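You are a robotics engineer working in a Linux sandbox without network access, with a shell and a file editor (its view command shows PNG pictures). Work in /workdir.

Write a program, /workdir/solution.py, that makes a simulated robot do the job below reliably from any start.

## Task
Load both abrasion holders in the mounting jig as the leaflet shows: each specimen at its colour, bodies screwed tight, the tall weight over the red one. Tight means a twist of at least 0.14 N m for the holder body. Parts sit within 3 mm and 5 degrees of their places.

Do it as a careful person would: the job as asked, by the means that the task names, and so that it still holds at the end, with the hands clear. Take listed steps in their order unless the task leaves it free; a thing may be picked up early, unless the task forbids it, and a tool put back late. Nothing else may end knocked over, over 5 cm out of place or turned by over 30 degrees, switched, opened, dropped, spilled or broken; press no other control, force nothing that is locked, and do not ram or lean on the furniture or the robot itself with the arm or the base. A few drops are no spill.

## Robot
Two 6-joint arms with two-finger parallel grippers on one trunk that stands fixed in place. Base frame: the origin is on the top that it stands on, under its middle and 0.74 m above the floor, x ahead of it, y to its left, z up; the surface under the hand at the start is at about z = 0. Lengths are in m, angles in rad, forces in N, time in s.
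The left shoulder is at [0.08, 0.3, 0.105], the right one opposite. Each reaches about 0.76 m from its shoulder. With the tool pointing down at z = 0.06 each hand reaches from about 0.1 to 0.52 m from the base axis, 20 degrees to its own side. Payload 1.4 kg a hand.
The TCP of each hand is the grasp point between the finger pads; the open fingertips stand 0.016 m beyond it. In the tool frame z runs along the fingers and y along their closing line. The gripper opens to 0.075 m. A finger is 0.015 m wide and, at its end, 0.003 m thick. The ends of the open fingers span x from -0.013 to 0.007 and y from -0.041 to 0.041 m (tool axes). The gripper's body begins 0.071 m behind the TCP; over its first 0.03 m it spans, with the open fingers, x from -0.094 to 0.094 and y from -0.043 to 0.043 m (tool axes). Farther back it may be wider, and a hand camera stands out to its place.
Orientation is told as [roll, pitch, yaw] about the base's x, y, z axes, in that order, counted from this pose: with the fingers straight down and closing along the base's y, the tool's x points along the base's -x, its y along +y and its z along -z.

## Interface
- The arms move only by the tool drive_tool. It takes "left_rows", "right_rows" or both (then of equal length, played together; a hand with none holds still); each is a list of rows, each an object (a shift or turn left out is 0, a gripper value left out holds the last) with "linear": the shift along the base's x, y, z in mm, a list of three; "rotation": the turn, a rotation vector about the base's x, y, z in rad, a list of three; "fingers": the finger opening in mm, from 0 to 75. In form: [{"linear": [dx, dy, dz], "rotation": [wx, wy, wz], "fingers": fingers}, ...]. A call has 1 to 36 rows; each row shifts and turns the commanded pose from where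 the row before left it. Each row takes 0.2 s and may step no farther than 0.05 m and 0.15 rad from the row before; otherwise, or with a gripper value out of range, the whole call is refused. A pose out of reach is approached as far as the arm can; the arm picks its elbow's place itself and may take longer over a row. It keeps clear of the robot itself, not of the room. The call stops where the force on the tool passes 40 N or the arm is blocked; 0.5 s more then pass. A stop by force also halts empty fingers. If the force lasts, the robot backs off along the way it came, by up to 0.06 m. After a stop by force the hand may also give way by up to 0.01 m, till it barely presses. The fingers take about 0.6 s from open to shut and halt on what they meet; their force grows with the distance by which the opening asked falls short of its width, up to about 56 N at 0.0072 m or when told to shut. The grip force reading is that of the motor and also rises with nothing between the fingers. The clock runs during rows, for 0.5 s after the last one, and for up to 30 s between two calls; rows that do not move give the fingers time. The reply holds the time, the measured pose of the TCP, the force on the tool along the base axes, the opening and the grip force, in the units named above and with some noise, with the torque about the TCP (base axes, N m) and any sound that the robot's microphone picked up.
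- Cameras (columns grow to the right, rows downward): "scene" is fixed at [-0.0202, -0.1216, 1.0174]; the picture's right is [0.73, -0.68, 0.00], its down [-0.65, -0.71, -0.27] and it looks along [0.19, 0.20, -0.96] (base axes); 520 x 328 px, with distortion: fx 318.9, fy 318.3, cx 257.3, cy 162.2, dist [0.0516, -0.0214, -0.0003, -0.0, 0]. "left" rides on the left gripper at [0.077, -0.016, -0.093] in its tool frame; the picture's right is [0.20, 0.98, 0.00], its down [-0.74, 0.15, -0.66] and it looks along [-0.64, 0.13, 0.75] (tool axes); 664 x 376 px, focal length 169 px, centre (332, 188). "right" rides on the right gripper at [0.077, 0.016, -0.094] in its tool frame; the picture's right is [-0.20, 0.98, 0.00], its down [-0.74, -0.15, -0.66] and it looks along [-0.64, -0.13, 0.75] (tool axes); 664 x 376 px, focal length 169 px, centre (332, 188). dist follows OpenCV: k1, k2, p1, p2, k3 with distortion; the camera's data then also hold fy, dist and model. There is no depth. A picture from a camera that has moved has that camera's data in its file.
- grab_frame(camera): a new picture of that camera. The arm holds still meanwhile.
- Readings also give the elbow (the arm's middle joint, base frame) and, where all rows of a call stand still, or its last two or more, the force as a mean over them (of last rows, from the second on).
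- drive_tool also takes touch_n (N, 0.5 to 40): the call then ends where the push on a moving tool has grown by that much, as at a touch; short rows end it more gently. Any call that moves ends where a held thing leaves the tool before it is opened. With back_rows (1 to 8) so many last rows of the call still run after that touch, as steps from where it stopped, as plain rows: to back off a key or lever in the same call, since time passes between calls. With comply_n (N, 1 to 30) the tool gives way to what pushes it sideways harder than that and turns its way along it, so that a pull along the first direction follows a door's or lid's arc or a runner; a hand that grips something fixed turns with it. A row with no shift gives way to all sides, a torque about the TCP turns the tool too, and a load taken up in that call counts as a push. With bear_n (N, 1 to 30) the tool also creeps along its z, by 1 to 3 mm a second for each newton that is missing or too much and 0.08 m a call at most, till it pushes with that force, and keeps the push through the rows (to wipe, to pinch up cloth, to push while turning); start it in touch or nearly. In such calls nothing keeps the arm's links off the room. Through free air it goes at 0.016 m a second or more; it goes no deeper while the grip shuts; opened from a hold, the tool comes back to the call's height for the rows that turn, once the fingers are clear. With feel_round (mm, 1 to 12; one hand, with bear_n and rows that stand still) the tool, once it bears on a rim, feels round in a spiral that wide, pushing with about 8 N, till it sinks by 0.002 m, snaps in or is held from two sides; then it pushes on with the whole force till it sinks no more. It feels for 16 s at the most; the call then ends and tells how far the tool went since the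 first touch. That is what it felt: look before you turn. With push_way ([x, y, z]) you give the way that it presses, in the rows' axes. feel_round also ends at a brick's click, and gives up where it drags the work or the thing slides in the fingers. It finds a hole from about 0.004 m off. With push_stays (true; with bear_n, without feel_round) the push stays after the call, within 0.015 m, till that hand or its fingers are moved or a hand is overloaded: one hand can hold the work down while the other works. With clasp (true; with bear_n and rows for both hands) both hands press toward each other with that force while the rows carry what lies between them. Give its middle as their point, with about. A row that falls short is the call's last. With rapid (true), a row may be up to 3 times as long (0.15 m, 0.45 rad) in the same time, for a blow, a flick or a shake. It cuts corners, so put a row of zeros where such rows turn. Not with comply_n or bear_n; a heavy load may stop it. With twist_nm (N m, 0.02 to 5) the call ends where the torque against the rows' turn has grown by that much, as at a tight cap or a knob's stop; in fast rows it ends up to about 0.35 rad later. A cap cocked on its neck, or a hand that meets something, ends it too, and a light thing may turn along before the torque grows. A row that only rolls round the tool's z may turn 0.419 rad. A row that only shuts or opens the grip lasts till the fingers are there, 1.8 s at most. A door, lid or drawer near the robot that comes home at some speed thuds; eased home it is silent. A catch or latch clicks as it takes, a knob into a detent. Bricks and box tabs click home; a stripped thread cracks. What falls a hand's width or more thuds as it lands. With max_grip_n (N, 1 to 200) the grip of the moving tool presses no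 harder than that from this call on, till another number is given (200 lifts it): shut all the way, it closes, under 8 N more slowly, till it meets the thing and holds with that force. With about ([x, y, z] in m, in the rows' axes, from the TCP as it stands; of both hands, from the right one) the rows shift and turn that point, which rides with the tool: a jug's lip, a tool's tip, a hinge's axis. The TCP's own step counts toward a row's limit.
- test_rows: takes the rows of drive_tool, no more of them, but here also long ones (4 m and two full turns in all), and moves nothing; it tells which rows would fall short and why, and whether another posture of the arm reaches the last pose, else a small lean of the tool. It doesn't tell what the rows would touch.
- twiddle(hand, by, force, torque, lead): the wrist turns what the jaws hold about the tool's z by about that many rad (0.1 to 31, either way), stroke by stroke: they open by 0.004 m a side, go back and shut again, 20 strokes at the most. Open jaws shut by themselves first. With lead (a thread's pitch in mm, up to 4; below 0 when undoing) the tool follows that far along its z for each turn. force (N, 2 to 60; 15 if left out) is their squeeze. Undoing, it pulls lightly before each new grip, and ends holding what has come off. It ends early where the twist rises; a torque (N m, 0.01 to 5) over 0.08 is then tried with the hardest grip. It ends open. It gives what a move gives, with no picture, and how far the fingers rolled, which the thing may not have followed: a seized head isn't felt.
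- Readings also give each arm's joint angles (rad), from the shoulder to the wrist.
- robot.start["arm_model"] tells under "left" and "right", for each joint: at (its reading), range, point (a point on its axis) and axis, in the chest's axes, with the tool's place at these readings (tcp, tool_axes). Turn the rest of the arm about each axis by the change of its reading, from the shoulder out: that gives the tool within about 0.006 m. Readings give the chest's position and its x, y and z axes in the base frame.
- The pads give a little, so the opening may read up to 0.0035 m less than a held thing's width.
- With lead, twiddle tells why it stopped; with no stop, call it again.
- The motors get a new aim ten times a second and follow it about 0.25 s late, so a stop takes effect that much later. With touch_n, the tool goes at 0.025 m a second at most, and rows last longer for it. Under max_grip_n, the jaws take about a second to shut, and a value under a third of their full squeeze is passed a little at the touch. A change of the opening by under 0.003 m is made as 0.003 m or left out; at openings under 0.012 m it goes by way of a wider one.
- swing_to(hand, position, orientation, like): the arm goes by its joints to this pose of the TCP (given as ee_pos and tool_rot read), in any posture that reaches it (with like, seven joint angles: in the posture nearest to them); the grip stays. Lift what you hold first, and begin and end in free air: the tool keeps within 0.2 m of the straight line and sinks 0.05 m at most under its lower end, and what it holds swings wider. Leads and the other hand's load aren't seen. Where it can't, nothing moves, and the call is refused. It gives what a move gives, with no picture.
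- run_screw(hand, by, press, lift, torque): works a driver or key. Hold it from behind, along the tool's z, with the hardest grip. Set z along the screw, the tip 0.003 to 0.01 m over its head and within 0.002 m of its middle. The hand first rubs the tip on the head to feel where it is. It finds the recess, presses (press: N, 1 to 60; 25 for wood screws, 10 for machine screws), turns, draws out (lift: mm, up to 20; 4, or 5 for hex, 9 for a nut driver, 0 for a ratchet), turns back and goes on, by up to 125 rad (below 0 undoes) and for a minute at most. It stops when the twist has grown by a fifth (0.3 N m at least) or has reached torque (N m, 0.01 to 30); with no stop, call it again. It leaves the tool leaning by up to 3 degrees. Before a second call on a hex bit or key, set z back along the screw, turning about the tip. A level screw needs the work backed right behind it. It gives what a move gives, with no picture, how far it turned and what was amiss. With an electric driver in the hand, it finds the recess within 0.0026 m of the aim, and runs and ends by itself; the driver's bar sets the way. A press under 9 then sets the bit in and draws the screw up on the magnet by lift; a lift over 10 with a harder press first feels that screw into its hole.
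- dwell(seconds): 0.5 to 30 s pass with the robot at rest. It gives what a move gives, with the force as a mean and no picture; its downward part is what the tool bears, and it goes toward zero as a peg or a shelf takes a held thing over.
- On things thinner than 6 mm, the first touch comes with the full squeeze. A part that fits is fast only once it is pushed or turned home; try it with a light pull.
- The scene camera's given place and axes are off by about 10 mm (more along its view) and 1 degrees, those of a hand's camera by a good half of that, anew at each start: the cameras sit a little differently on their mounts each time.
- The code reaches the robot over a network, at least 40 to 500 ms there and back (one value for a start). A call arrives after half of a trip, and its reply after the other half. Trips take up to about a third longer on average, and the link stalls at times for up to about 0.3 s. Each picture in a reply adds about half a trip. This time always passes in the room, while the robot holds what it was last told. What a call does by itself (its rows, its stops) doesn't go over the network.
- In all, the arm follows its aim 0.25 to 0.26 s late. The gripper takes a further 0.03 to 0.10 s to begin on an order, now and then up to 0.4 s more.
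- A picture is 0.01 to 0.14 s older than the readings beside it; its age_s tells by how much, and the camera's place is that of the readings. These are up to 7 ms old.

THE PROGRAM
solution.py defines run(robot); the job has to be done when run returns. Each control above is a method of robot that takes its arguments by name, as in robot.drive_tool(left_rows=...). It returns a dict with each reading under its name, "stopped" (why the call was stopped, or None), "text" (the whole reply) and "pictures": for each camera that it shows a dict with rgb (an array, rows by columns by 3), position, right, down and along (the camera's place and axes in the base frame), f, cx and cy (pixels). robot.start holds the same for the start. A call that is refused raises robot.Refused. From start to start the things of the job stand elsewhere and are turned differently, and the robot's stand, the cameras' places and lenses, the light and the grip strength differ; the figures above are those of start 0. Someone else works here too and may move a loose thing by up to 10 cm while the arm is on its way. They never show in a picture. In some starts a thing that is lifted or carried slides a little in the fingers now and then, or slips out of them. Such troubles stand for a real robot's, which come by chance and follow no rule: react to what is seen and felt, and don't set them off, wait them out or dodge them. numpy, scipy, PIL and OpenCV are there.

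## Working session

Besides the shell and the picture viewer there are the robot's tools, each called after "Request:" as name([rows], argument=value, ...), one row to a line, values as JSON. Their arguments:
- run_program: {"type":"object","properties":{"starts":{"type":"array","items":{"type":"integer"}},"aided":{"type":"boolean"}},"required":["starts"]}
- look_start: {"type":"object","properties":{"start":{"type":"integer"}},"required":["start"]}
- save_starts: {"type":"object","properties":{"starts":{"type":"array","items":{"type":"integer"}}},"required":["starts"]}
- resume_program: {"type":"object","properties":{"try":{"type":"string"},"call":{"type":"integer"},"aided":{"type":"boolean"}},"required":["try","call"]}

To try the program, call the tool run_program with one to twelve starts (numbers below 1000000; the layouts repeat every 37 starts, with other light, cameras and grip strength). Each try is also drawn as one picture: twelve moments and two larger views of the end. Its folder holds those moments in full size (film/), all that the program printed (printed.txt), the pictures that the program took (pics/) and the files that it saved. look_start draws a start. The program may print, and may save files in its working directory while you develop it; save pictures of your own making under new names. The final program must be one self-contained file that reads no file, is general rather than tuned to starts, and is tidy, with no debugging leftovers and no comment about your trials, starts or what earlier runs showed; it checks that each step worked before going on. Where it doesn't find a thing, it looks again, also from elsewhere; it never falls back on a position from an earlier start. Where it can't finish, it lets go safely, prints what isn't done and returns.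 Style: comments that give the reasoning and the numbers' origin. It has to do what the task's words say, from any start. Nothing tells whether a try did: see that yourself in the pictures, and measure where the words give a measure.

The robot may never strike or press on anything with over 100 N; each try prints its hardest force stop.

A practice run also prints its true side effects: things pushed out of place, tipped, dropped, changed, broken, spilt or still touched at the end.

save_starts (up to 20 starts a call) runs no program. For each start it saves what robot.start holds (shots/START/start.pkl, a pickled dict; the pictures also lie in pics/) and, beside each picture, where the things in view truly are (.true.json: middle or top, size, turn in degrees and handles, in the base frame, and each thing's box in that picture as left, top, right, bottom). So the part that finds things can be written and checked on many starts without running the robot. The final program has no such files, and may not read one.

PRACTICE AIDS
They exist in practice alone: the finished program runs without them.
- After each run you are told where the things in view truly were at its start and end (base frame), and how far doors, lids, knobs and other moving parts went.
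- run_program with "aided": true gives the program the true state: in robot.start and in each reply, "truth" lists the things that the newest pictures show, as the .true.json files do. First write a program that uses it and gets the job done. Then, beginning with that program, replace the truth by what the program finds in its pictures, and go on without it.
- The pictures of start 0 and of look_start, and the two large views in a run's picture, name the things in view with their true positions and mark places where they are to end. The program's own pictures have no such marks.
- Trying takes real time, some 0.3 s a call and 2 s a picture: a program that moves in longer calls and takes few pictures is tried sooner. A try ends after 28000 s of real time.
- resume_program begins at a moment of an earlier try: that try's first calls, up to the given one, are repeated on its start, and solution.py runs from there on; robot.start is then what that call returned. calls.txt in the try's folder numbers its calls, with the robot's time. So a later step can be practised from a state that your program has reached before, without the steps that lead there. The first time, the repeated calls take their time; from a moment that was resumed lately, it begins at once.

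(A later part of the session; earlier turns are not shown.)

```bash
cd /workdir && cat src/a_base.py src/b_shapes.py
```

```text
"""Load two abrasion holders in their mounting jig, as the leaflet shows."""
from collections import namedtuple

import cv2
import numpy as np
from scipy.spatial import ConvexHull
from scipy.spatial.transform import Rotation

MM = 0.001
UP = np.array([0.0, 0.0, 1.0])
FINGERS_DOWN = np.diag([-1.0, 1.0, -1.0])   # the tool's axes at roll = pitch = yaw = 0


# ---------------------------------------------------------------------------- geometry

def turn(w):
    """Rotation matrices of rotation vectors."""
    w = np.asarray(w, float)
    return Rotation.from_rotvec(w.reshape(-1, 3)).as_matrix().reshape(w.shape + (3,))


def turn_of(R):
    """Rotation vectors of rotation matrices."""
    return Rotation.from_matrix(R.reshape(-1, 3, 3)).as_rotvec().reshape(R.shape[:-1])


def about_z(angle):
    return turn(np.multiply.outer(angle, UP))


def yaw_of(R):
    return np.arctan2(R[1, 0] - R[0, 1], R[0, 0] + R[1, 1])


def wrap(angle, period=2 * np.pi):
    return (angle + period / 2) % period - period / 2


def unit(v):
    return v / (np.linalg.norm(v, axis=-1, keepdims=True) + 1e-12)


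def apply(R, v):
    return (R @ v[..., None])[..., 0]


def twists(point, R):
    """Shifts along and turns about the axes R at a point, as six twists at the origin."""
    J = np.zeros((6, 6))
    J[:3, :3] = J[3:, 3:] = R
    J[:3, 3:] = np.cross(point, R.T).T
    return J


# A pose, with the twist that a change of each entry of the belief gives it.
Frame = namedtuple("Frame", "p R J")


def attach(parent, p, R, entries, belief):
    """The frame at (p, R) in the parent, corrected by six entries of the belief."""
    error = belief.x[entries]
    place = parent.p + parent.R @ (p + error[:3])
    J = parent.J.copy()
    J[:, entries] += twists(place, parent.R)
    return Frame(place, parent.R @ turn(error[3:]) @ R, J)


class Belief:
    """One Kalman filter over the errors of both arms and the poses of all things."""

    SIZE = 240

    def __init__(self):
        self.x = np.zeros(self.SIZE)
        self.P = np.zeros((self.SIZE, self.SIZE))
        self.used = 0

    def add(self, sigma):
        entries = np.arange(self.used, self.used + len(sigma))
        self.used += len(sigma)
        self.reset(entries, sigma)
        return entries

    def reset(self, entries, sigma):
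        self.fade(entries, np.zeros(len(entries)), sigma)

    def fade(self, entries, keep, sigma):
        """Keep a share of what is known of these entries; the rest is noise of size sigma."""
        self.x[entries] *= keep
        self.P[entries] *= keep[:, None]
        self.P[:, entries] *= keep
        self.P[entries, entries] += (1 - keep ** 2) * np.square(sigma)

    def loosen(self, entries, sigma):
        self.P[entries, entries] += np.square(sigma)

    def copy(self):
        return self.x.copy(), self.P.copy()

    def restore(self, copy):
        self.x, self.P = copy[0].copy(), copy[1].copy()

    def measure(self, J, miss, sigma):
        gain = np.linalg.solve(J @ self.P @ J.T + np.eye(len(J)) * sigma ** 2, J @ self.P).T
        self.x += gain @ miss
        self.P -= gain @ J @ self.P

    def frame(self, posture=None):
        """The table: the root of all frames."""
        return Frame(np.zeros(3), np.eye(3), np.zeros((6, self.SIZE)))


# ---------------------------------------------------------------------------- the arms' model

class Chain:
    """Kinematics of one arm as its readings tell them, for many postures at once."""

    def __init__(self, model, chest):
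        moving = [i for i, (low, high) in enumerate(model["range"]) if high > low]
        self.moving = moving
        self.zero = np.array(model["at"])[moving]
        self.limits = np.array(model["range"])[moving]
        self.points = np.array(model["point"])[moving] + chest
        self.axes = unit(np.array(model["axis"])[moving])
        self.tcp = np.array(model["tcp"]) + chest
        self.tool = Rotation.from_matrix(np.array(model["tool_axes"]).T).as_matrix()
        self.cross = np.cross(np.eye(3), self.axes[:, None])
        self.foot = self.points[0] * [1, 1, 0]

    def forward(self, q):
        """TCP, tool axes, and a point and the axis of each joint."""
        angle = (q - self.zero)[..., None, None]
        steps = np.eye(3) + np.sin(angle) * self.cross + (1 - np.cos(angle)) * (self.cross @ self.cross)
        R, shift, points, axes = np.eye(3), np.zeros(q.shape[:-1] + (3,)), [], []
        for i in range(6):
            points.append(R @ self.points[i] + shift)
            R = R @ steps[..., i, :, :]
            axes.append(R @ self.axes[i])
            shift = points[-1] - R @ self.points[i]
        return R @ self.tcp + shift, R @ self.tool, np.stack(points, -2), np.stack(axes, -2)

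    def inverse(self, p, R, seed=None):
        """Joint angles for tool poses (Newton's method), and which of them could be solved."""
        p = np.broadcast_to(p, np.broadcast_shapes(p.shape, R.shape[:-1]))
        if seed is None:
            # Elbow up and wrist unflipped, as the arm starts; turned toward the pose.
            away = p - self.foot
            bearing = np.arctan2(away[..., 1], away[..., 0])
            roll = wrap(bearing - np.arctan2(-R[..., 0, 1], R[..., 1, 1]))
            side = self.axes[0, 2]
            seed = np.stack(np.broadcast_arrays(side * bearing, 0.3, 1.3, 1.2, np.pi / 2, side * roll), -1)
        q = np.array(np.broadcast_to(seed, p.shape[:-1] + (6,)))
        for _ in range(14):
            at, axes_at, points, axes = self.forward(q)
            miss = np.concatenate([p - at, turn_of(R @ np.swapaxes(axes_at, -1, -2))], -1)
            if np.abs(miss).max() < 1e-6:
                break
            Jt = np.concatenate([np.cross(axes, at[..., None, :] - points), axes], -1)
            normal = Jt @ np.swapaxes(Jt, -1, -2) + 1e-6 * np.eye(6)
            step = np.linalg.solve(normal, Jt @ miss[..., None])[..., 0]
            q += step / np.maximum(1, np.abs(step).max(-1, keepdims=True) / 0.4)
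        return q, np.abs(miss).max(-1) < 1e-4

    def room(self, q):
        """The angle left to the nearest joint limit."""
        return np.minimum(q - self.limits[:, 0], self.limits[:, 1] - q).min(-1)

    def torques(self, q, payload=0.0):
        """Gravity's torque on each joint (N m), from rough masses at elbow, wrist and gripper."""
        p, R, points, axes = self.forward(q)
        torque = np.zeros(q.shape)
        for mass, place, carried_by in ((1.4, points[..., 2, :], 2), (1.0, points[..., 3, :], 3),
                                        (0.9, p + R @ [-0.035, 0, -0.11], 6), (payload, p, 6)):
            torque[..., :carried_by] -= 9.81 * mass * np.cross(axes, place[..., None, :] - points)[..., :carried_by, 2]
        return torque


# What is read of an arm at one moment; side tells which way each joint last moved (-1 to 1).
Posture = namedtuple("Posture", "arm q side opening payload")


class ArmModel:
    """Where a hand and its camera truly are, given the readings and the belief."""

    # What the fixed errors leave unexplained, per joint; it changes as the joint moves.
    DRIFT = np.array([1.2, 1.0, 1.0, 1.5, 2.0, 2.5]) * 1e-3

    def __init__(self, name, start, belief):
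        self.name, self.belief = name, belief
        self.chain = Chain(start["arm_model"][name], np.array([0, 0, round(start["chest position"][2], 3)]))
        p, R = self.read_pose(start)
        picture = start["pictures"][name]
        self.mount = R.T @ (picture["position"] - p), R.T @ camera_axes(picture)
        self.posture = Posture(self, self.chain.zero, np.zeros(6), start[name + "_gripper_width"], 0.0)
        # Priors: the hands lie 2 to 6 degrees from their readings, shared out over the joints'
        # zeros, their sag (rad per N m), their play and the stand; the cameras are 5 mm and
        # half a degree off on their mounts.
        self.offset = belief.add([0.025] * 6)
        self.sag = belief.add([0, 0.004, 0.005, 0.01, 0.01, 0.01])
        self.play = belief.add([0.002] * 6)
        self.stand = belief.add([0.008, 0.004, 0.003] + [0.015] * 3)
        self.lens = belief.add([0.005] * 3 + [0.007] * 3)
        self.drift = belief.add(self.DRIFT)

    def read_pose(self, reply):
        rot = Rotation.from_euler("xyz", reply[self.name + "_tool_rot"])
        return np.array(reply[self.name + "_ee_pos"]), rot.as_matrix() @ FINGERS_DOWN

    def errors(self, posture):
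        """The entries of the belief that add to the joints' readings, each with its factor."""
        return ((self.offset, 1), (self.sag, self.chain.torques(posture.q, posture.payload)),
                (self.play, -posture.side), (self.drift, 1))

    def bend(self, posture):
        return sum(self.belief.x[entries] * factor for entries, factor in self.errors(posture))

    def footing(self):
        return attach(self.belief.frame(), self.chain.foot, np.eye(3), self.stand, self.belief)

    def truly(self, posture):
        """Like Chain.forward, but with all that is known of the arm's errors."""
        stand, foot = self.footing(), self.chain.foot
        p, R, points, axes = self.chain.forward(posture.q + self.bend(posture))
        return stand.p + (p - foot) @ stand.R.T, stand.R @ R, stand.p + (points - foot) @ stand.R.T, axes @ stand.R.T

    def reach(self, p, R, seed=None):
        """The readings at which the tool truly has these poses, and the room left to the limits."""
        stand = self.footing()
        bent, solved = self.chain.inverse((p - stand.p) @ stand.R + self.chain.foot, stand.R.T @ R, seed)
        q = bent
        for _ in range(2):
            q = bent - self.bend(self.posture._replace(q=q))
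        return q, np.where(solved, self.chain.room(q), -1)

    def frame(self, posture=None):
        """The tool's true frame, now or in an earlier posture."""
        if posture is None or posture.arm is not self:
            posture = self.posture
        p, R, points, axes = self.truly(posture)
        J = self.footing().J
        for entries, factor in self.errors(posture):
            J[:, entries] = np.vstack([np.cross(points, axes).T, axes.T]) * factor
        return Frame(p, R, J)

    def camera(self, posture=None):
        return attach(self.frame(posture), *self.mount, self.lens, self.belief)


def camera_axes(picture):
    axes = np.array([picture["right"], picture["down"], picture["along"]]).T
    return Rotation.from_matrix(axes).as_matrix()
from a_base import *  # dev


# ---------------------------------------------------------------------------- shapes

def ring_of(radius, z, n, centre=(0, 0), phase=0.0):
    a = phase + np.arange(n) * 2 * np.pi / n
    return np.c_[centre[0] + radius * np.cos(a), centre[1] + radius * np.sin(a), np.full(n, float(z))]


def hexagon(flats, z, centre=(0, 0)):
    """Corners of a hexagon that wide across its flats, one of them along y."""
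    return ring_of(flats / np.sqrt(3), z, 6, centre, np.pi / 6)


def rectangle(length, width, z, centre=(0, 0)):
    corners = np.array([[-1, -1], [1, -1], [1, 1], [-1, 1]]) * [length / 2, width / 2] + centre
    return np.c_[corners, np.full(4, float(z))]


def faces(*corners):
    """The planes (normal, offset) that bound the convex hull of corners given in mm."""
    return np.unique(ConvexHull(np.vstack(corners) * MM).equations.round(6), axis=0)


class Shape:
    """The edges that a thing shows and the convex pieces, some with a hole, that it fills (mm)."""

    def __init__(self):
        self.points, self.ways = np.zeros((0, 3)), np.zeros((0, 3))
        self.walls, self.pieces, self.corners = [], [], np.zeros((0, 3))

    def edge(self, points, ways):
        self.points = np.vstack([self.points, points * MM])
        self.ways = np.vstack([self.ways, np.broadcast_to(unit(ways), points.shape)])

    def line(self, a, b, n):
        a, b = np.array(a, float), np.array(b, float)
        self.edge(a + np.outer((np.arange(n) + 1) / (n + 1), b - a), b - a)

    def outline(self, corners, counts):
        for i, corner in enumerate(corners):
            self.line(corners[i - 1], corner, counts[i % len(counts)])

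    def circle(self, radius, z, n, centre=(0, 0)):
        self.edge(ring_of(radius, z, n, centre), ring_of(1, 0, n, phase=np.pi / 2))

    def piece(self, *corners, hole=None):
        self.pieces.append((faces(*corners), hole))
        self.corners = np.vstack([self.corners, np.vstack(corners) * MM])

    def lathe(self, outside, bore=(), centre=(0, 0), n=36):
        """A turned part from its outer and inner profile, each a list of (radius, height)."""
        for radius, z in (*outside, *bore):
            self.circle(radius, z, n if radius > 13 else n // 2, centre)
        hole = None
        if bore:
            radius, bottom = max(bore)[0], min(z for _, z in bore)
            hole = faces(ring_of(radius, bottom - 0.5, 20, centre), ring_of(radius, 200, 20, centre))
        for (r0, z0), (r1, z1) in zip(outside, outside[1:]):
            if z1 > z0:
                self.piece(ring_of(r0, z0, 20, centre), ring_of(r1, z1, 20, centre), hole=hole)
            if z1 > z0 + 5:
                self.walls.append(np.array([*centre, r0, z0, r1, z1]) * MM)
        return self

    def edges_from(self, eye):
        """Points on the edges and their directions, with the round walls' outlines seen from eye."""
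        points, ways = [self.points], [self.ways]
        for x, y, r0, z0, r1, z1 in self.walls:
            dx, dy = eye[0] - x, eye[1] - y
            cosine = (r0 + (r1 - r0) * (eye[2] - z0) / (z1 - z0)) / np.hypot(dx, dy)
            if abs(cosine) < 0.9:
                along = np.linspace(0.15, 0.85, 3 + int((z1 - z0 + 0.0013) / 0.004))
                for a in np.arctan2(dy, dx) + np.arccos(cosine) * np.array([-1, 1]):
                    low, high = (np.array([x + r * np.cos(a), y + r * np.sin(a), z]) for r, z in ((r0, z0), (r1, z1)))
                    points.append(low + np.outer(along, high - low))
                    ways.append(np.tile(unit(high - low), (len(along), 1)))
        return np.vstack(points), np.vstack(ways)

    def distance(self, points):
        """How far the points are from the shape, at least."""
        return np.min([(points @ planes[:, :3].T + planes[:, 3]).max(-1) for planes, _ in self.pieces], 0)

    def hides(self, points, eye, grow):
        """Which points the shape, grown by so much, hides from the eye."""
        low, high = self.corners.min(0), self.corners.max(0)
        rays, middle = unit(eye - points), (low + high) / 2 - points
        passing = middle - rays * (middle * rays).sum(1, keepdims=True).clip(0)
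        near = np.linalg.norm(passing, axis=1) < np.linalg.norm(high - low) / 2 + 0.002
        if not near.any():
            return near
        points = points[near]

        def span(planes, grow):
            depth = points @ planes[:, :3].T + planes[:, 3] - grow
            rate = (eye - points) @ planes[:, :3].T
            at = -depth / np.where(np.abs(rate) < 1e-9, 1e-9, rate)
            return np.where(rate <= -1e-9, at, 0).max(1).clip(0), np.where(rate > -1e-9, at, 1).min(1).clip(max=1)

        hidden = np.zeros(len(points), bool)
        for planes, hole in self.pieces:
            enter, leave = span(planes, grow)
            hit = enter < leave
            if hole is not None and hit.any():
                free_from, free_to = span(hole, -grow)
                hit &= (enter < free_from) | (leave > free_to)
            hidden |= hit
        near[near] = hidden
        return near


# All sizes are in mm, measured in close pictures of the hand cameras. A thing's origin is the
# middle of its underside; x runs along the jig and the board, y away from the robot.

def jig_shape():
    """A plate with two hexagonal pockets, a label before each, and four screws."""
    jig = Shape()
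    jig.piece(rectangle(230, 115.8, 0), rectangle(230, 115.8, 11))
    for z in (0, 11):
        jig.outline(rectangle(230, 115.8, z), (14, 28))
    for x in (-55, 55):
        at = (x, 8)
        jig.piece(hexagon(66, 11, at), hexagon(66, 16.8, at), hole=faces(hexagon(53.6, 0, at), hexagon(53.6, 99, at)))
        for flats in (53.6, 66):
            for z in (11, 16.8):
                jig.outline(hexagon(flats, z, at), (4,))
        jig.outline(rectangle(25.8, 13.8, 12.1, (x - 20, -44)), (3, 6))
        for y in (-46.1, 46.1):
            jig.circle(4.3, 14.3, 6, (np.sign(x) * 103.2, y))
    return jig


def board_shape():
    """A plate with two sleeves for the spindles."""
    board = Shape()
    board.piece(rectangle(180, 120, 0), rectangle(180, 120, 8.5))
    for z in (0, 8.5):
        board.outline(rectangle(180, 120, z), (16, 24))
    for y in (-30, 30):
        board.lathe([(10.8, 8.5), (10.8, 33.4)], [(6.3, 33.4)], centre=(62, y), n=16)
    return board


def ring_shape():
    """A threaded collar on a hexagon, with a lip inside that carries the specimen."""
    ring = Shape().lathe([(22.4, 5.9), (22.4, 15.2)], [(19.6, 14.7), (19.6, 1.6), (14.3, 1.6)])
    ring.piece(hexagon(50.1, 0), hexagon(50.1, 5.9), hole=ring.pieces[0][1])
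    for z in (0, 5.9):
        ring.outline(hexagon(50.1, z), (6,))
    return ring


def spindle_shape():
    """A shaft with a collar. Its lower end mirrors the ground, and a dark bore would pass for it."""
    spindle = Shape().lathe([(4.9, 0), (4.9, 39.8), (8.5, 39.8), (8.5, 54), (4.9, 54), (4.9, 91.2), (3.3, 95)])
    above = spindle.points[:, 2] > 0
    spindle.points, spindle.ways = spindle.points[above], spindle.ways[above]
    return spindle


def finger_shape(side):
    """A finger in the tool's axes, with its pad at y = 0: it grows thicker and wider upward."""
    finger = Shape()
    levels = [np.array([(6.5, 0, z), (6.5, side * thick, z), (far, side * thick, z), (far, 0, z)])
              for z, thick, far in ((16, 2.6, -5.9), (-10.9, 7.4, -25.9), (-50, 23.7, -55), (-71, 27, -45))]
    for low, high in zip(levels, levels[1:]):
        finger.piece(low, high)
    for corner, level, n in ((1, 0, 12), (1, 1, 16), (3, 0, 12), (3, 1, 12)):
        finger.line(levels[level][corner], levels[level + 1][corner], n)
    finger.line(levels[0][0], levels[0][3], 5)
    finger.line(levels[0][0], levels[0][1], 2)
    return finger


def block(*corners):
    shape = Shape()
    shape.piece(*corners)
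    return shape


SHAPES = {
    "jig": jig_shape(),
    "board": board_shape(),
    "leaflet": block(rectangle(420, 193, 0), rectangle(420, 6, 265)),
    "ring": ring_shape(),
    "specimen": Shape().lathe([(18.7, 0), (18.7, 2)]),
    "foam": Shape().lathe([(18.7, 0), (18.7, 3)]),
    "insert": Shape().lathe([(18.5, 0), (18.5, 3.5), (7.35, 3.5), (7.35, 15.3), (6.5, 20)]),
    "body": Shape().lathe([(27.6, 0), (27.6, 18.3), (11.95, 26.3), (11.95, 48)], [(5.3, 46.8)]),
    "spindle": spindle_shape(),
    "low weight": Shape().lathe([(26.8, 0), (26.8, 19.6)], [(6.2, 18.2)]),
    "tall weight": Shape().lathe([(26.8, 0), (26.8, 30.7)], [(6.2, 29.3)]),
    ("finger", 1): finger_shape(1),
    ("finger", -1): finger_shape(-1),
    "palm": block(rectangle(80, 125, -62, (-25, 0)), rectangle(100, 125, -140, (-25, 0))),
}
```

```bash
cd /workdir && cat src/c_vision.py
```

```text
from b_shapes import *  # dev


# ---------------------------------------------------------------------------- things and pictures

class Thing:
    """A shape at a pose in its parent's frame: on the table, on another thing or in a hand."""

    def __init__(self, kind, belief):
        self.kind, self.shape, self.belief = kind, SHAPES[kind], belief
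        self.entries = belief.add([0] * 6)
        self.swell = belief.add([0])
        self.parent, self.last_place = None, np.array([0.3, 0, 0])      # not found yet

    def put(self, parent, p, R, sigma):
        self.parent, self.p, self.R = parent, np.array(p, float), R
        self.belief.reset(self.entries, sigma)
        # Blur and glare move edges by about 0.3 mm, so the thing looks too large or too small,
        # and that must not be taken for its distance.
        self.belief.reset(self.swell, [0.0008 / np.ptp(self.shape.corners, axis=0).max()])

    def forget(self):
        self.parent, self.last_place = None, self.frame().p * [1, 1, 0]

    def hand_over(self, parent, sigma):
        """Leave the thing where it is, but let it belong to another frame from now on."""
        own, new = self.frame(), parent.frame()
        self.put(parent, (own.p - new.p) @ new.R, new.R.T @ own.R, sigma)

    def frame(self, posture=None):
        return attach(self.parent.frame(posture), self.p, self.R, self.entries, self.belief)


class HandPart:
    """A finger (side 1 or -1) or the gripper's body (side 0)."""

    def __init__(self, arm, side):
        self.parent, self.side = arm, side
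        self.kind = ("finger", side) if side else "palm"
        self.shape, self.swell = SHAPES[self.kind], []

    def frame(self, posture):
        tool = self.parent.frame(posture)
        return tool._replace(p=tool.p + tool.R[:, 1] * self.side * posture.opening / 2)


def sample(image, pixels, how=cv2.INTER_LINEAR, border=cv2.BORDER_CONSTANT):
    pixels = pixels.astype(np.float32).clip(-999, 9999)
    return cv2.remap(image, pixels[..., 0], pixels[..., 1], how, borderMode=border)


Fit = namedtuple("Fit", "quality points shift gain step spread")
NO_FIT = Fit(0.0, 0, 0.0, None, None, None)


class View:
    """A hand camera's picture, and the fitting of known shapes to its edges."""

    def __init__(self, picture, posture):
        self.posture, self.arm, self.belief = posture, posture.arm, posture.arm.belief
        self.focal = picture["f"]
        self.centre = np.array([picture["cx"], picture["cy"]]) - 0.5    # pixel middles are whole numbers
        self.image = cv2.GaussianBlur(picture["rgb"].astype(np.float32), (0, 0), 0.6)
        self.size = np.array(self.image.shape[1::-1])
        self.hand = [HandPart(self.arm, side) for side in (1, -1, 0)]
        self.layers = {}

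    def camera(self):
        return self.arm.camera(self.posture)

    def project(self, local):
        return local[..., :2] / np.maximum(local[..., 2:], 0.005) * self.focal + self.centre

    def pixels(self, points):
        camera = self.camera()
        return self.project((points - camera.p) @ camera.R)

    def on_level(self, pixel, z):
        """Where a pixel's ray meets the height z, and the area (m2) that the pixel covers there."""
        camera = self.camera()
        ray = camera.R @ np.append((pixel - self.centre) / self.focal, 1)
        depth = (camera.p[2] - z) / max(-ray[2], 1e-3)
        return camera.p + depth * ray, (depth / self.focal) ** 2 / max(-ray[2], 1e-3)

    def pin(self, thing, point, pixel):
        """Tell the belief that this point of the thing shows at that pixel."""
        camera, frame = self.camera(), thing.frame(self.posture)
        at = frame.p + frame.R @ point
        local = (at - camera.p) @ camera.R
        pull = np.c_[np.eye(2), -local[:2] / local[2]] @ camera.R.T * self.focal / local[2]
        self.belief.measure(np.c_[pull, np.cross(at, pull)] @ (frame.J - camera.J), pixel - self.project(local), 1.5)

    def tints(self):
        """Logarithms of red over green, blue over green and brightness, less those of the table.

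        Taking the green table as the reference removes the camera's colour cast and exposure.
        """
        if "tints" not in self.layers:
            r, g, b = np.log(self.image + 12).transpose(2, 0, 1)
            tints = np.dstack([r - g, b - g, (r + g + b) / 3])
            near = tints[:self.size[1] // 2:3, ::3].reshape(-1, 3)      # the half that looks down
            green = (near[:, :2] < -0.06).all(1)
            table = np.median(near[green], 0) if green.sum() > 300 else np.array([-0.2, -0.2, 5.0])
            self.layers["tints"] = (tints - table).astype(np.float32)
        return self.layers["tints"]

    def mask(self, colour):
        """Which pixels have that colour; the limits lie about halfway between the colours."""
        if colour not in self.layers:
            red, blue, light = self.tints().transpose(2, 0, 1)
            if colour == "table":
                mask = (red + blue < 0.2) & (np.abs(red - blue) < 0.13) & (light > -1.1)
            elif colour == "odd":
                # Chrome mirrors the table's colour, but it isn't as even as the table.
                rough = cv2.morphologyEx(light, cv2.MORPH_GRADIENT, np.ones((3, 3))) > 0.2
                mask = rough | (self.mask("table") == 0)
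            elif colour == "red":
                mask = (red > 0.5) & (red - blue > 0.25) & (blue > -0.02)
            elif colour == "blue":
                mask = (blue > 0.3) & (blue - red > 0.23)
            elif colour == "yellow":
                mask = (red > 0.18) & (red - blue > 0.25) & (blue < 0.05)
            else:
                mask = light < -0.55
            self.layers[colour] = mask.astype(np.float32)
        return self.layers[colour]

    def free(self):
        """Which pixels the hand leaves free."""
        if "free" not in self.layers:
            camera = self.camera()
            pixels = np.stack(np.meshgrid(*(np.arange(2, n, 4) for n in self.size)), -1)
            rays = np.dstack([(pixels - self.centre) / self.focal, np.ones(pixels.shape[:2])])
            free = self.visible(camera.p + 0.5 * rays.reshape(-1, 3) @ camera.R.T, ()).reshape(pixels.shape[:2])
            self.layers["free"] = cv2.resize(free.astype(np.float32), tuple(self.size), interpolation=cv2.INTER_NEAREST)
        return self.layers["free"]

    def spots(self, colour):
        """Middle pixel, place and area of each patch of a colour, taken as lying 15 mm high."""
        mask = self.mask(colour)
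        _, _, stats, middles = cv2.connectedComponentsWithStats(mask.astype(np.uint8))
        found = []
        for count, pixel in zip(stats[1:, cv2.CC_STAT_AREA], middles[1:]):
            place, area = self.on_level(pixel, 0.015)
            if count >= 6 and np.linalg.norm(place - self.camera().p) < 0.6:
                found.append((pixel, place, area * count))
        return found

    def ways(self, blur):
        """Thin edges as (cos, sin) of twice their normal's angle: clutter cancels when blurred."""
        if 0 not in self.layers:
            gx, gy = (cv2.Scharr(self.image, -1, dx, 1 - dx) / 32 for dx in (1, 0))
            xx, yy, xy = (cv2.GaussianBlur((a * b).mean(2), (0, 0), 0.5) for a, b in ((gx, gx), (gy, gy), (gx, gy)))
            power = xx + yy + 1e-3
            crest = power / cv2.dilate(power, np.ones((3, 3)))
            # Chrome against the table and black on black give weak edges, so all edges that
            # stand out from the grain count alike.
            grain = max(4 * np.median(power), 4.0)
            self.layers[0] = np.dstack([xx - yy, 2 * xy]) * (crest / (power + grain))[..., None]
        if blur not in self.layers:
            self.layers[blur] = cv2.GaussianBlur(self.layers[0], (0, 0), blur)
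        return self.layers[blur]

    def visible(self, points, others, own=None, camera=None):
        """Which points (table frame) lie in the picture, hidden by neither the hand nor the things."""
        camera = camera or self.camera()
        local = (points - camera.p) @ camera.R
        pixels = self.project(local)
        seen = (local[:, 2] > 0.02) & (pixels > 3).all(1) & (pixels < self.size - 4).all(1)
        for other in (*self.hand, *others):
            if other is not own and seen.any():
                frame = other.frame(self.posture)
                seen[seen] = ~other.shape.hides((points[seen] - frame.p) @ frame.R, (camera.p - frame.p) @ frame.R,
                                                0.001 if other in self.hand else 0.0005)
        return seen

    def edges(self, thing, frame, camera, others):
        """The thing's visible edge points and their directions, in the camera's axes."""
        eye = (camera.p - frame.p) @ frame.R
        points, ways = thing.shape.edges_from(eye)
        keep = ~thing.shape.hides(points, eye, -0.0002)
        points, ways = points[keep] @ frame.R.T + frame.p, ways[keep] @ frame.R.T
        keep = self.visible(points, others, thing, camera)
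        nearer = self.belief.x[thing.swell].sum() * self.middle(thing, frame, camera)
        return (points[keep] - camera.p) @ camera.R - nearer, ways[keep] @ camera.R

    def middle(self, thing, frame, camera):
        return (frame.p + frame.R @ thing.shape.corners.mean(0) - camera.p) @ camera.R

    def normals(self, points, ways):
        return unit(np.cross(points, ways)[..., :2])

    def agreement(self, points, normals, blur):
        """How well the picture's edges follow the model's, point by point (1 at the most)."""
        doubled = np.stack([normals[..., 0] ** 2 - normals[..., 1] ** 2, 2 * normals[..., 0] * normals[..., 1]], -1)
        return (sample(self.ways(blur), self.project(points)) * doubled).sum(-1)

    def offsets(self, pixels, normals, reach):
        """The distance (px) along each normal to the best edge within reach, and its weight."""
        steps = np.arange(-reach - 1, reach + 1.1, 0.25)
        line = pixels[:, None] + steps[:, None] * normals[:, None]
        beside = normals[:, None, ::-1] * [0.8, -0.8]
        profile = sum(sample(self.image, line + k * beside, cv2.INTER_CUBIC, cv2.BORDER_REPLICATE) for k in (-1, 0, 1)) / 3
        slope, steps = np.linalg.norm(profile[:, 6:] - profile[:, :-6], axis=2), steps[4:-4]
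        before, at, after = slope[:, :-2], slope[:, 1:-1], slope[:, 2:]
        worth = np.sqrt(at) * ((at >= before) & (at > after)) * np.exp(-0.5 * (steps / reach) ** 2)
        best = np.arange(len(pixels)), worth.argmax(1)
        bend = np.minimum(before[best] - 2 * at[best] + after[best], -1e-6)
        weight = (worth[best] > 0) * at[best] ** 2 / (at[best] ** 2 + 20 ** 2)
        return steps[best[1]] + (0.125 * (before[best] - after[best]) / bend).clip(-0.25, 0.25), weight

    def fit(self, thing, others=()):
        """Search the poses that the belief allows for the one at which the thing's edges match.

        The pose relative to the camera is written as six standard deviations (step), so that the
        same search serves a thing on the table, a thing in the fingers and an uncalibrated camera.
        """
        camera, frame = self.camera(), thing.frame(self.posture)
        points, ways = self.edges(thing, frame, camera, others)
        if len(points) < 15:
            return NO_FIT
        pivot = points.mean(0)
        pivot_at = camera.p + camera.R @ pivot
        J = np.linalg.solve(twists(pivot_at, camera.R), frame.J - camera.J)
        J[:3, thing.swell] -= self.middle(thing, frame, camera)[:, None]
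        # The added floor stands for the errors of the shapes, which no number of pictures removes.
        root = np.linalg.cholesky(J @ self.belief.P @ J.T + np.diag([1e-4] * 3 + [7e-4] * 3) ** 2)

        def moved(points, ways, step):
            motion = step @ root.T
            Rt = np.swapaxes(turn(motion[..., 3:]), -1, -2)
            return (points - pivot) @ Rt + pivot + motion[..., None, :3], ways @ Rt

        def slopes(points, normals):
            pull = np.c_[normals, -(normals * points[:, :2]).sum(1) / points[:, 2]] * self.focal / points[:, 2:]
            return np.c_[pull, np.cross(points - pivot, pull)] @ root

        def refine(points, ways, step):
            for reach in (2.5, 2, 1.5, 1.25, 1.25):
                at, along = moved(points, ways, step)
                normals = self.normals(at, along)
                miss, weight = self.offsets(self.project(at), normals, reach)
                # Neighbouring points err alike: all of them count as 60 points of 0.35 px at most.
                weight *= min(1, 60 / len(at)) / 0.35 ** 2
                A, change = slopes(at, normals), np.zeros(6)
                for _ in range(3):
                    robust = weight / (1 + ((miss - A @ change) / (0.35 * reach)) ** 2)
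                    information = np.eye(6) + A.T @ (A * robust[:, None])
                    change = np.linalg.solve(information, A.T @ (robust * miss) - step)
                step = step + change
            at, along = moved(points, ways, step)
            quality = self.agreement(at[None], self.normals(at, along), 0.4).mean()
            return quality - 0.002 * step @ step, quality, step, information

        # Coarse to fine: keep the best poses and scatter new ones round them, ever closer.
        A = slopes(points, self.normals(points, ways))
        sizes, directions = np.linalg.eigh(A.T @ A / len(A))
        sizes = np.sqrt(sizes.clip(1e-9))       # px per standard deviation
        few = np.linspace(0, len(points) - 1, min(len(points), 140)).astype(int)
        random, beam = np.random.default_rng(0), np.zeros((1, 6))
        scatter = 1.4 * np.ones(6)
        count = int(np.clip(60 * np.prod(1 + sizes / 1.5), 200, 4000))
        for blur in (8, 5, 3, 2, 1.3, 0.8):
            if blur <= max(0.5 * sizes.max(), 0.8):
                steps = beam[np.arange(count) % len(beam)]
                steps[len(beam):] += (random.standard_normal((count - len(beam), 6)) * scatter) @ directions.T
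                at, along = moved(points[few], ways[few], steps)
                score = self.agreement(at, self.normals(at, along), blur).mean(1) * max(blur, 1) - 0.002 * (steps ** 2).sum(1)
                beam = steps[np.argsort(-score)[:count // 25]]
                scatter = np.minimum(0.7 * blur / sizes, 0.5)
        starts = [beam[0]]
        for step in beam:
            if len(starts) < 3 and all(np.sqrt(np.mean((A @ (step - s)) ** 2)) > 1.2 for s in starts):
                starts.append(step)
        step = max((refine(points, ways, s) for s in starts), key=lambda result: result[0])[2]

        if np.abs(A @ step).max() > 3:      # far from the guess, other edges are in sight
            motion = root @ step
            back = turn(-motion[3:])
            shifted = camera._replace(p=pivot_at - camera.R @ back @ (pivot + motion[:3]), R=camera.R @ back)
            points, ways = self.edges(thing, frame, shifted, others)
            if len(points) < 15:
                return NO_FIT
            points, ways = (points - pivot - motion[:3]) @ back.T + pivot, ways @ back.T
        _, quality, step, information = refine(points, ways, step)
        gain = np.linalg.solve(root, J @ self.belief.P).T
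        return Fit(quality, len(points), np.linalg.norm(step), gain, step, np.linalg.inv(information))

    def accept(self, fit):
        self.belief.x += fit.gain @ fit.step
        self.belief.P -= fit.gain @ (np.eye(6) - fit.spread) @ fit.gain.T
```

```bash
cd /workdir && cat src/d_scene.py
```

```text
from c_vision import *  # dev


# ---------------------------------------------------------------------------- the scene

VERBOSE = False  # dev
LOOSE = ("ring", "ring", "insert", "insert", "body", "body", "low weight", "tall weight")
# Where the two coloured patches lie on the jig (labels) and the board (specimens), and their area.
PATCHES = {"jig": (np.array([[-75, -44, 12], [35, -44, 12]]) * MM, 355e-6),
           "board": (np.array([[-60, -30, 22], [0, -30, 22]]) * MM, 1130e-6)}
# The share of a shape's edges that usually matches in a right fit; wrong fits reach half of it.
USUAL = {"jig": 0.6, "board": 0.52, "specimen": 0.6, "foam": 0.6, "ring": 0.4, "insert": 0.48,
         "body": 0.5, "spindle": 0.27, "low weight": 0.62, "tall weight": 0.62}


def lying(spread, yaw=0.0):
    """The uncertainty of a thing that lies flat on its parent."""
    return [spread, spread, 0, 0, 0, yaw]


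class Scene:
    """All things of the job, and the ways to find them in pictures."""

    def __init__(self, belief, arms):
        self.belief, self.arms = belief, arms
        self.jig, self.board, self.leaflet = (Thing(kind, belief) for kind in ("jig", "board", "leaflet"))
        self.specimens, self.foams, self.spindles = (
            [Thing(kind, belief) for _ in range(2)] for kind in ("specimen", "foam", "spindle"))
        self.loose = [Thing(kind, belief) for kind in LOOSE]
        self.probe = Thing("ring", belief)
        self.colours = {}       # for the jig and the board: which colour lies first along x
        self.bare = np.zeros((0, 3))    # places that have been seen to be bare table

    def things(self):
        every = (self.jig, self.board, self.leaflet, *self.specimens, *self.foams, *self.spindles, *self.loose)
        return [thing for thing in every if thing.parent]

    def doubts(self, view, thing):
        """What may have changed unnoticed, ever more of it: entries of the belief, and by how much."""
        hexagonal = thing.kind == "ring"
        if thing is self.jig:                   # it is screwed down, so the arm has flexed
            return [(view.arm.drift, 4 * view.arm.DRIFT)]
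        if thing is self.board:                 # pushed, or moved by someone
            return [(thing.entries, lying(0.005, 0.05)), (thing.entries, lying(0.06, 0.25))]
        if thing.parent in self.arms:           # slid or swung between the pads
            # A lean toward the camera looks much like a shift, so it is the last thing assumed.
            return [(thing.entries, [0.003, 0.0003, 0.003, 0, 0.01, 0.15 * hexagonal]),
                    (thing.entries, [0.008, 0.0005, 0.008, 0.01, 0.2, 0.15 * hexagonal])]
        if thing.parent is self.belief:
            return [(thing.entries, lying(0.008, 0.25 * hexagonal))]
        if thing.kind == "spindle":             # it leans by up to 4 degrees in its sleeve
            return [(thing.entries, [0.001, 0.001, 0, 0.04, 0.04, 0])]
        return [(thing.entries, lying(0.002, 0.05 * hexagonal))]

    def locate(self, view, thing):
        """Fit a thing to a picture; tell whether it was seen, or None if too little of it is in view.

        The belief is only loosened where that explains the picture clearly better.
        """
        enough = 90 if thing in (self.jig, self.board) else 25
        fit, before = view.fit(thing, self.things()), self.belief.copy()
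        if fit.points < enough:
            return None
        rating, chosen = fit.quality / USUAL[thing.kind] * (fit.shift < 6), before
        if VERBOSE: print("      fit", thing.kind, "%.2f %d %.1f" % (rating, fit.points, fit.shift))  # dev
        clearly = 0.3 if thing.parent in self.arms else 0.15
        for level, (entries, sigma) in enumerate(self.doubts(view, thing)):
            # What a spindle mirrors passes for a thinner spindle, so a fit that will do is kept.
            if rating < (0.62 if level or thing.kind == "spindle" else 1.1):
                self.belief.loosen(entries, sigma)
                wide = view.fit(thing, self.things())
                if wide.quality / USUAL[thing.kind] > max(rating + clearly, 0.75) and wide.points >= enough:
                    fit, rating, chosen = wide, wide.quality / USUAL[thing.kind], self.belief.copy()
                    print("      WIDE", level, thing.kind, "%.2f %d %.1f" % (rating, fit.points, fit.shift))  # dev
                self.belief.restore(before)
        if rating > 0.62:
            self.belief.restore(chosen)
            view.accept(fit)
        return bool(rating > 0.62)

    def share(self, view, colour, place, radius):
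        """The share of a level patch that has that colour, or None if it is mostly hidden."""
        points = np.vstack([ring_of(radius * k, 0, 12) for k in (0.5, 1)]) + place
        points = points[view.visible(points, [t for t in self.things() if np.linalg.norm((t.frame().p - place)[:2]) > 0.01])]
        return sample(view.mask(colour), view.pixels(points)[None]).mean() if len(points) >= 16 else None

    def forget_gone(self, view):
        """Forget the parts near the camera in whose place the bare table shows; tell whether any."""
        gone = []
        for part in self.loose:
            if part.parent is self.belief and np.linalg.norm(part.frame().p - view.camera().p) < 0.35:
                odd = self.share(view, "odd", part.frame().p + 0.004 * UP, 0.018)
                if odd is not None and odd < 0.25 and not self.locate(view, part):
                    gone.append(part)
        for part in gone:
            part.forget()
        return gone

    def recall(self, view):
        """Place an earlier picture's camera anew, by the jig and the board where it shows them."""
        self.belief.reset(view.arm.drift, view.arm.DRIFT)
        return [self.locate(view, thing) for thing in (self.jig, self.board) if thing.parent]

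    def find_plate(self, plate, views):
        """Find the jig or the board by its blue and red patch; return the picture that shows it."""
        marks, area = PATCHES[plate.kind]
        pairs = []
        for view in views:
            blues, reds = ([s for s in view.spots(c) if 0.15 < s[2] / area < 2.5] for c in ("blue", "red"))
            pairs += [(view, blue, red) for blue in blues for red in reds
                      if 0.65 < np.linalg.norm(blue[1] - red[1]) / np.linalg.norm(marks[1] - marks[0]) < 1.4]
        pairs.sort(key=lambda pair: np.linalg.norm(pair[1][1] + pair[2][1] - 2 * pair[0].camera().p))
        known, before = plate.parent, self.belief.copy()
        for view, blue, red in pairs[:12]:
            for colours, spots in ((("blue", "red"), (blue, red)), (("red", "blue"), (red, blue))):
                self.belief.reset(view.arm.drift, view.arm.DRIFT)
                if not known:
                    way = spots[1][1] - spots[0][1]
                    R = about_z(np.arctan2(way[1], way[0]))
                    plate.put(self.belief, (spots[0][1] - R @ marks[0]) * [1, 1, 0], R, lying(0.1, 0.3))
                for mark, spot in zip(marks, spots):
                    view.pin(plate, mark, spot[0])
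                self.belief.loosen(plate.entries, lying(0 if known else 0.002, 0 if known else 0.02))
                if self.locate(view, plate):
                    self.colours[plate] = colours
                    return view
                self.belief.restore(before)
        plate.parent = known
        return None

    def stock_board(self):
        """The discs lie on 20 mm high pedestals in a 60 mm grid; the spindles stand in sleeves."""
        for i in range(2):
            self.specimens[i].put(self.board, [0.06 * i - 0.06, -0.03, 0.02], np.eye(3), lying(0.001))
            self.foams[i].put(self.board, [0.06 * i - 0.06, 0.03, 0.02], np.eye(3), lying(0.001))
            self.spindles[i].put(self.board, [0.062, 0.06 * i - 0.03, 0.01], np.eye(3), [4e-4, 4e-4, 0, 0.01, 0.01, 0])

    def find_leaflet(self, views):
        """Find the leaflet's stand behind the jig: its face hides the table, and green lies round it."""
        along = np.linspace(-0.2, 0.2, 9)
        face = [(x, -0.0965 + z * 0.364, z) for x in along for z in (0.008, 0.03)]
        face += [(x, -0.0965 + z * 0.364, z) for x in (-0.2, 0.2) for z in (0.06, 0.1, 0.15)]
        around = [(x, y, 0) for x in along for y in (-0.105, -0.125)]
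        around += [(x, y, 0) for x in (-0.22, -0.24, 0.22, 0.24) for y in (-0.095, -0.085)]
        points = np.array(face + around)
        sign = np.r_[-np.ones(len(face)), np.ones(len(around))]
        jig = self.jig.frame()
        best = np.array([0, 0.3, 0])
        for span, count in (((0.3, 0.16, 0.36), (25, 17, 9)), ((0.025, 0.02, 0.09), (9, 9, 9))):
            poses = best + np.stack(np.meshgrid(*(np.linspace(-s, s, n) for s, n in zip(span, count))), -1).reshape(-1, 3)
            at = (points @ np.swapaxes(about_z(poses[:, 2]), 1, 2) + poses[:, None] * [1, 1, 0]) @ jig.R.T + jig.p
            total, seen = 0, 0
            for view in views:
                pixels = view.pixels(at)
                total = total + sample((2 * view.mask("table") - 1) * view.free(), pixels)
                seen = seen + sample(view.free(), pixels)
            score = (total / (seen + 1) * sign).mean(1)
            best = poses[score.argmax()]
        self.leaflet.put(self.belief, jig.p + jig.R @ (best * [1, 1, 0]), jig.R @ about_z(best[2]), [0] * 6)
        return score.max()

    def odd_places(self, views):
        """Places of about a part's size that differ from the table in all pictures that show them."""
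        cell = 0.004
        grid = np.stack(np.meshgrid(np.arange(-0.08, 0.76, cell), np.arange(-0.76, 0.76, cell), 0.008, indexing="ij"), -1)[:, :, 0]
        total, weight, plain = (np.zeros(grid.shape[:2], np.float32) for _ in range(3))
        for view in views:
            camera = view.camera()
            distance = np.linalg.norm(grid - camera.p, axis=2)
            seen = distance < 0.62
            seen[seen] = view.visible(grid[seen], self.things())
            sharpness = seen * camera.p[2] / distance ** 3
            total += sharpness * sample(view.mask("odd"), view.pixels(grid))
            weight += sharpness
        # The mast's foot, the arms' base plates and the leaflet's rim are no parts.
        weight *= (np.hypot(grid[..., 0], grid[..., 1]) > 0.075) & (grid[..., 0] > 0)
        for arm in self.arms:
            weight *= (np.abs(grid - arm.footing().p)[..., :2] > [0.045, 0.11]).any(2)
        room = np.ones(grid.shape[:2])
        for thing in (self.leaflet, self.jig, self.board):
            if thing.parent:
                frame = thing.frame()
                room = np.minimum(room, thing.shape.distance((grid * [1, 1, 0.5] - frame.p) @ frame.R) - 0.006 * (thing is self.leaflet))
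        weight *= room > 0.006
        known = (weight > 0).astype(np.float32)
        odd = total / (weight + 1e-6) * known

        def share(inner, outer):
            radius = np.hypot(*np.mgrid[-16:17, -16:17]) * cell
            kernel = ((radius >= inner) & (radius < outer)).astype(np.float32)
            count = cv2.filter2D(known, -1, kernel, borderType=cv2.BORDER_CONSTANT)
            return cv2.filter2D(odd, -1, kernel, borderType=cv2.BORDER_CONSTANT) / (count + 0.15 * kernel.sum())

        inside, outside = share(0, 0.024), share(0.034, 0.06)
        bare = (cv2.erode(known, np.ones((17, 17))) > 0) & (share(0, 0.045) < 0.08)
        self.bare = np.unique(np.vstack([self.bare, grid[::10, ::10][bare[::10, ::10]] * [1, 1, 0]]), axis=0)
        score = cv2.GaussianBlur(inside - 0.6 * outside, (0, 0), 1)
        peaks = (score == cv2.dilate(score, np.ones((9, 9)))) & (score > 0.2) & (outside < 0.5) & (room > 0.012)
        return (grid[peaks] * [1, 1, 0])[np.argsort(-score[peaks])][:24]

    def rate(self, kind, place, views):
        """How well a part of that kind near that place explains the pictures (1 is usual), and its frame."""
        probe, before = self.probe, self.belief.copy()
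        probe.kind, probe.shape = kind, SHAPES[kind]
        probe.put(self.belief, place, np.eye(3), lying(0.009, 0.4 if kind == "ring" else 0))
        qualities = []
        for view in views:
            if view.posture is not view.arm.posture:
                self.belief.reset(view.arm.drift, view.arm.DRIFT)
            fit = view.fit(probe, self.things())
            qualities.append(fit.quality / USUAL[kind] * min(1, fit.points / 45))
            if qualities[-1] > 0.5:
                view.accept(fit)
        frame = probe.frame()
        self.belief.restore(before)
        return np.mean(qualities), frame

    def find_parts(self, views):
        """Look for the loose parts that are still missing; each place goes to the kind that fits best."""
        finds, kinds = [], dict.fromkeys(part.kind for part in self.loose if not part.parent)
        for place in self.odd_places(views) if kinds else ():
            showing = [v for v in views if v.visible(ring_of(0.025, 0.02, 8) + place, self.things()).sum() >= 6]
            showing.sort(key=lambda view: np.linalg.norm(view.camera().p - place))
            if showing:
                rated = {kind: self.rate(kind, place, showing[:3]) for kind in kinds}
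                kind = max(rated, key=lambda k: rated[k][0])
                finds.append((rated[kind][0], kind, rated[kind][1]))
        for rating, kind, frame in sorted(finds, key=lambda find: -find[0]):
            missing = [part for part in self.loose if part.kind == kind and not part.parent]
            apart = all(np.linalg.norm(part.frame().p - frame.p) > 0.035 for part in self.loose if part.parent)
            if rating > 0.5: print("   find", kind, round(rating, 2), frame.p.round(3), bool(missing and apart))  # dev
            if rating > 0.65 and missing and apart:
                missing[0].put(self.belief, frame.p, frame.R, lying(0.004, 0.25 if kind == "ring" else 0))
```

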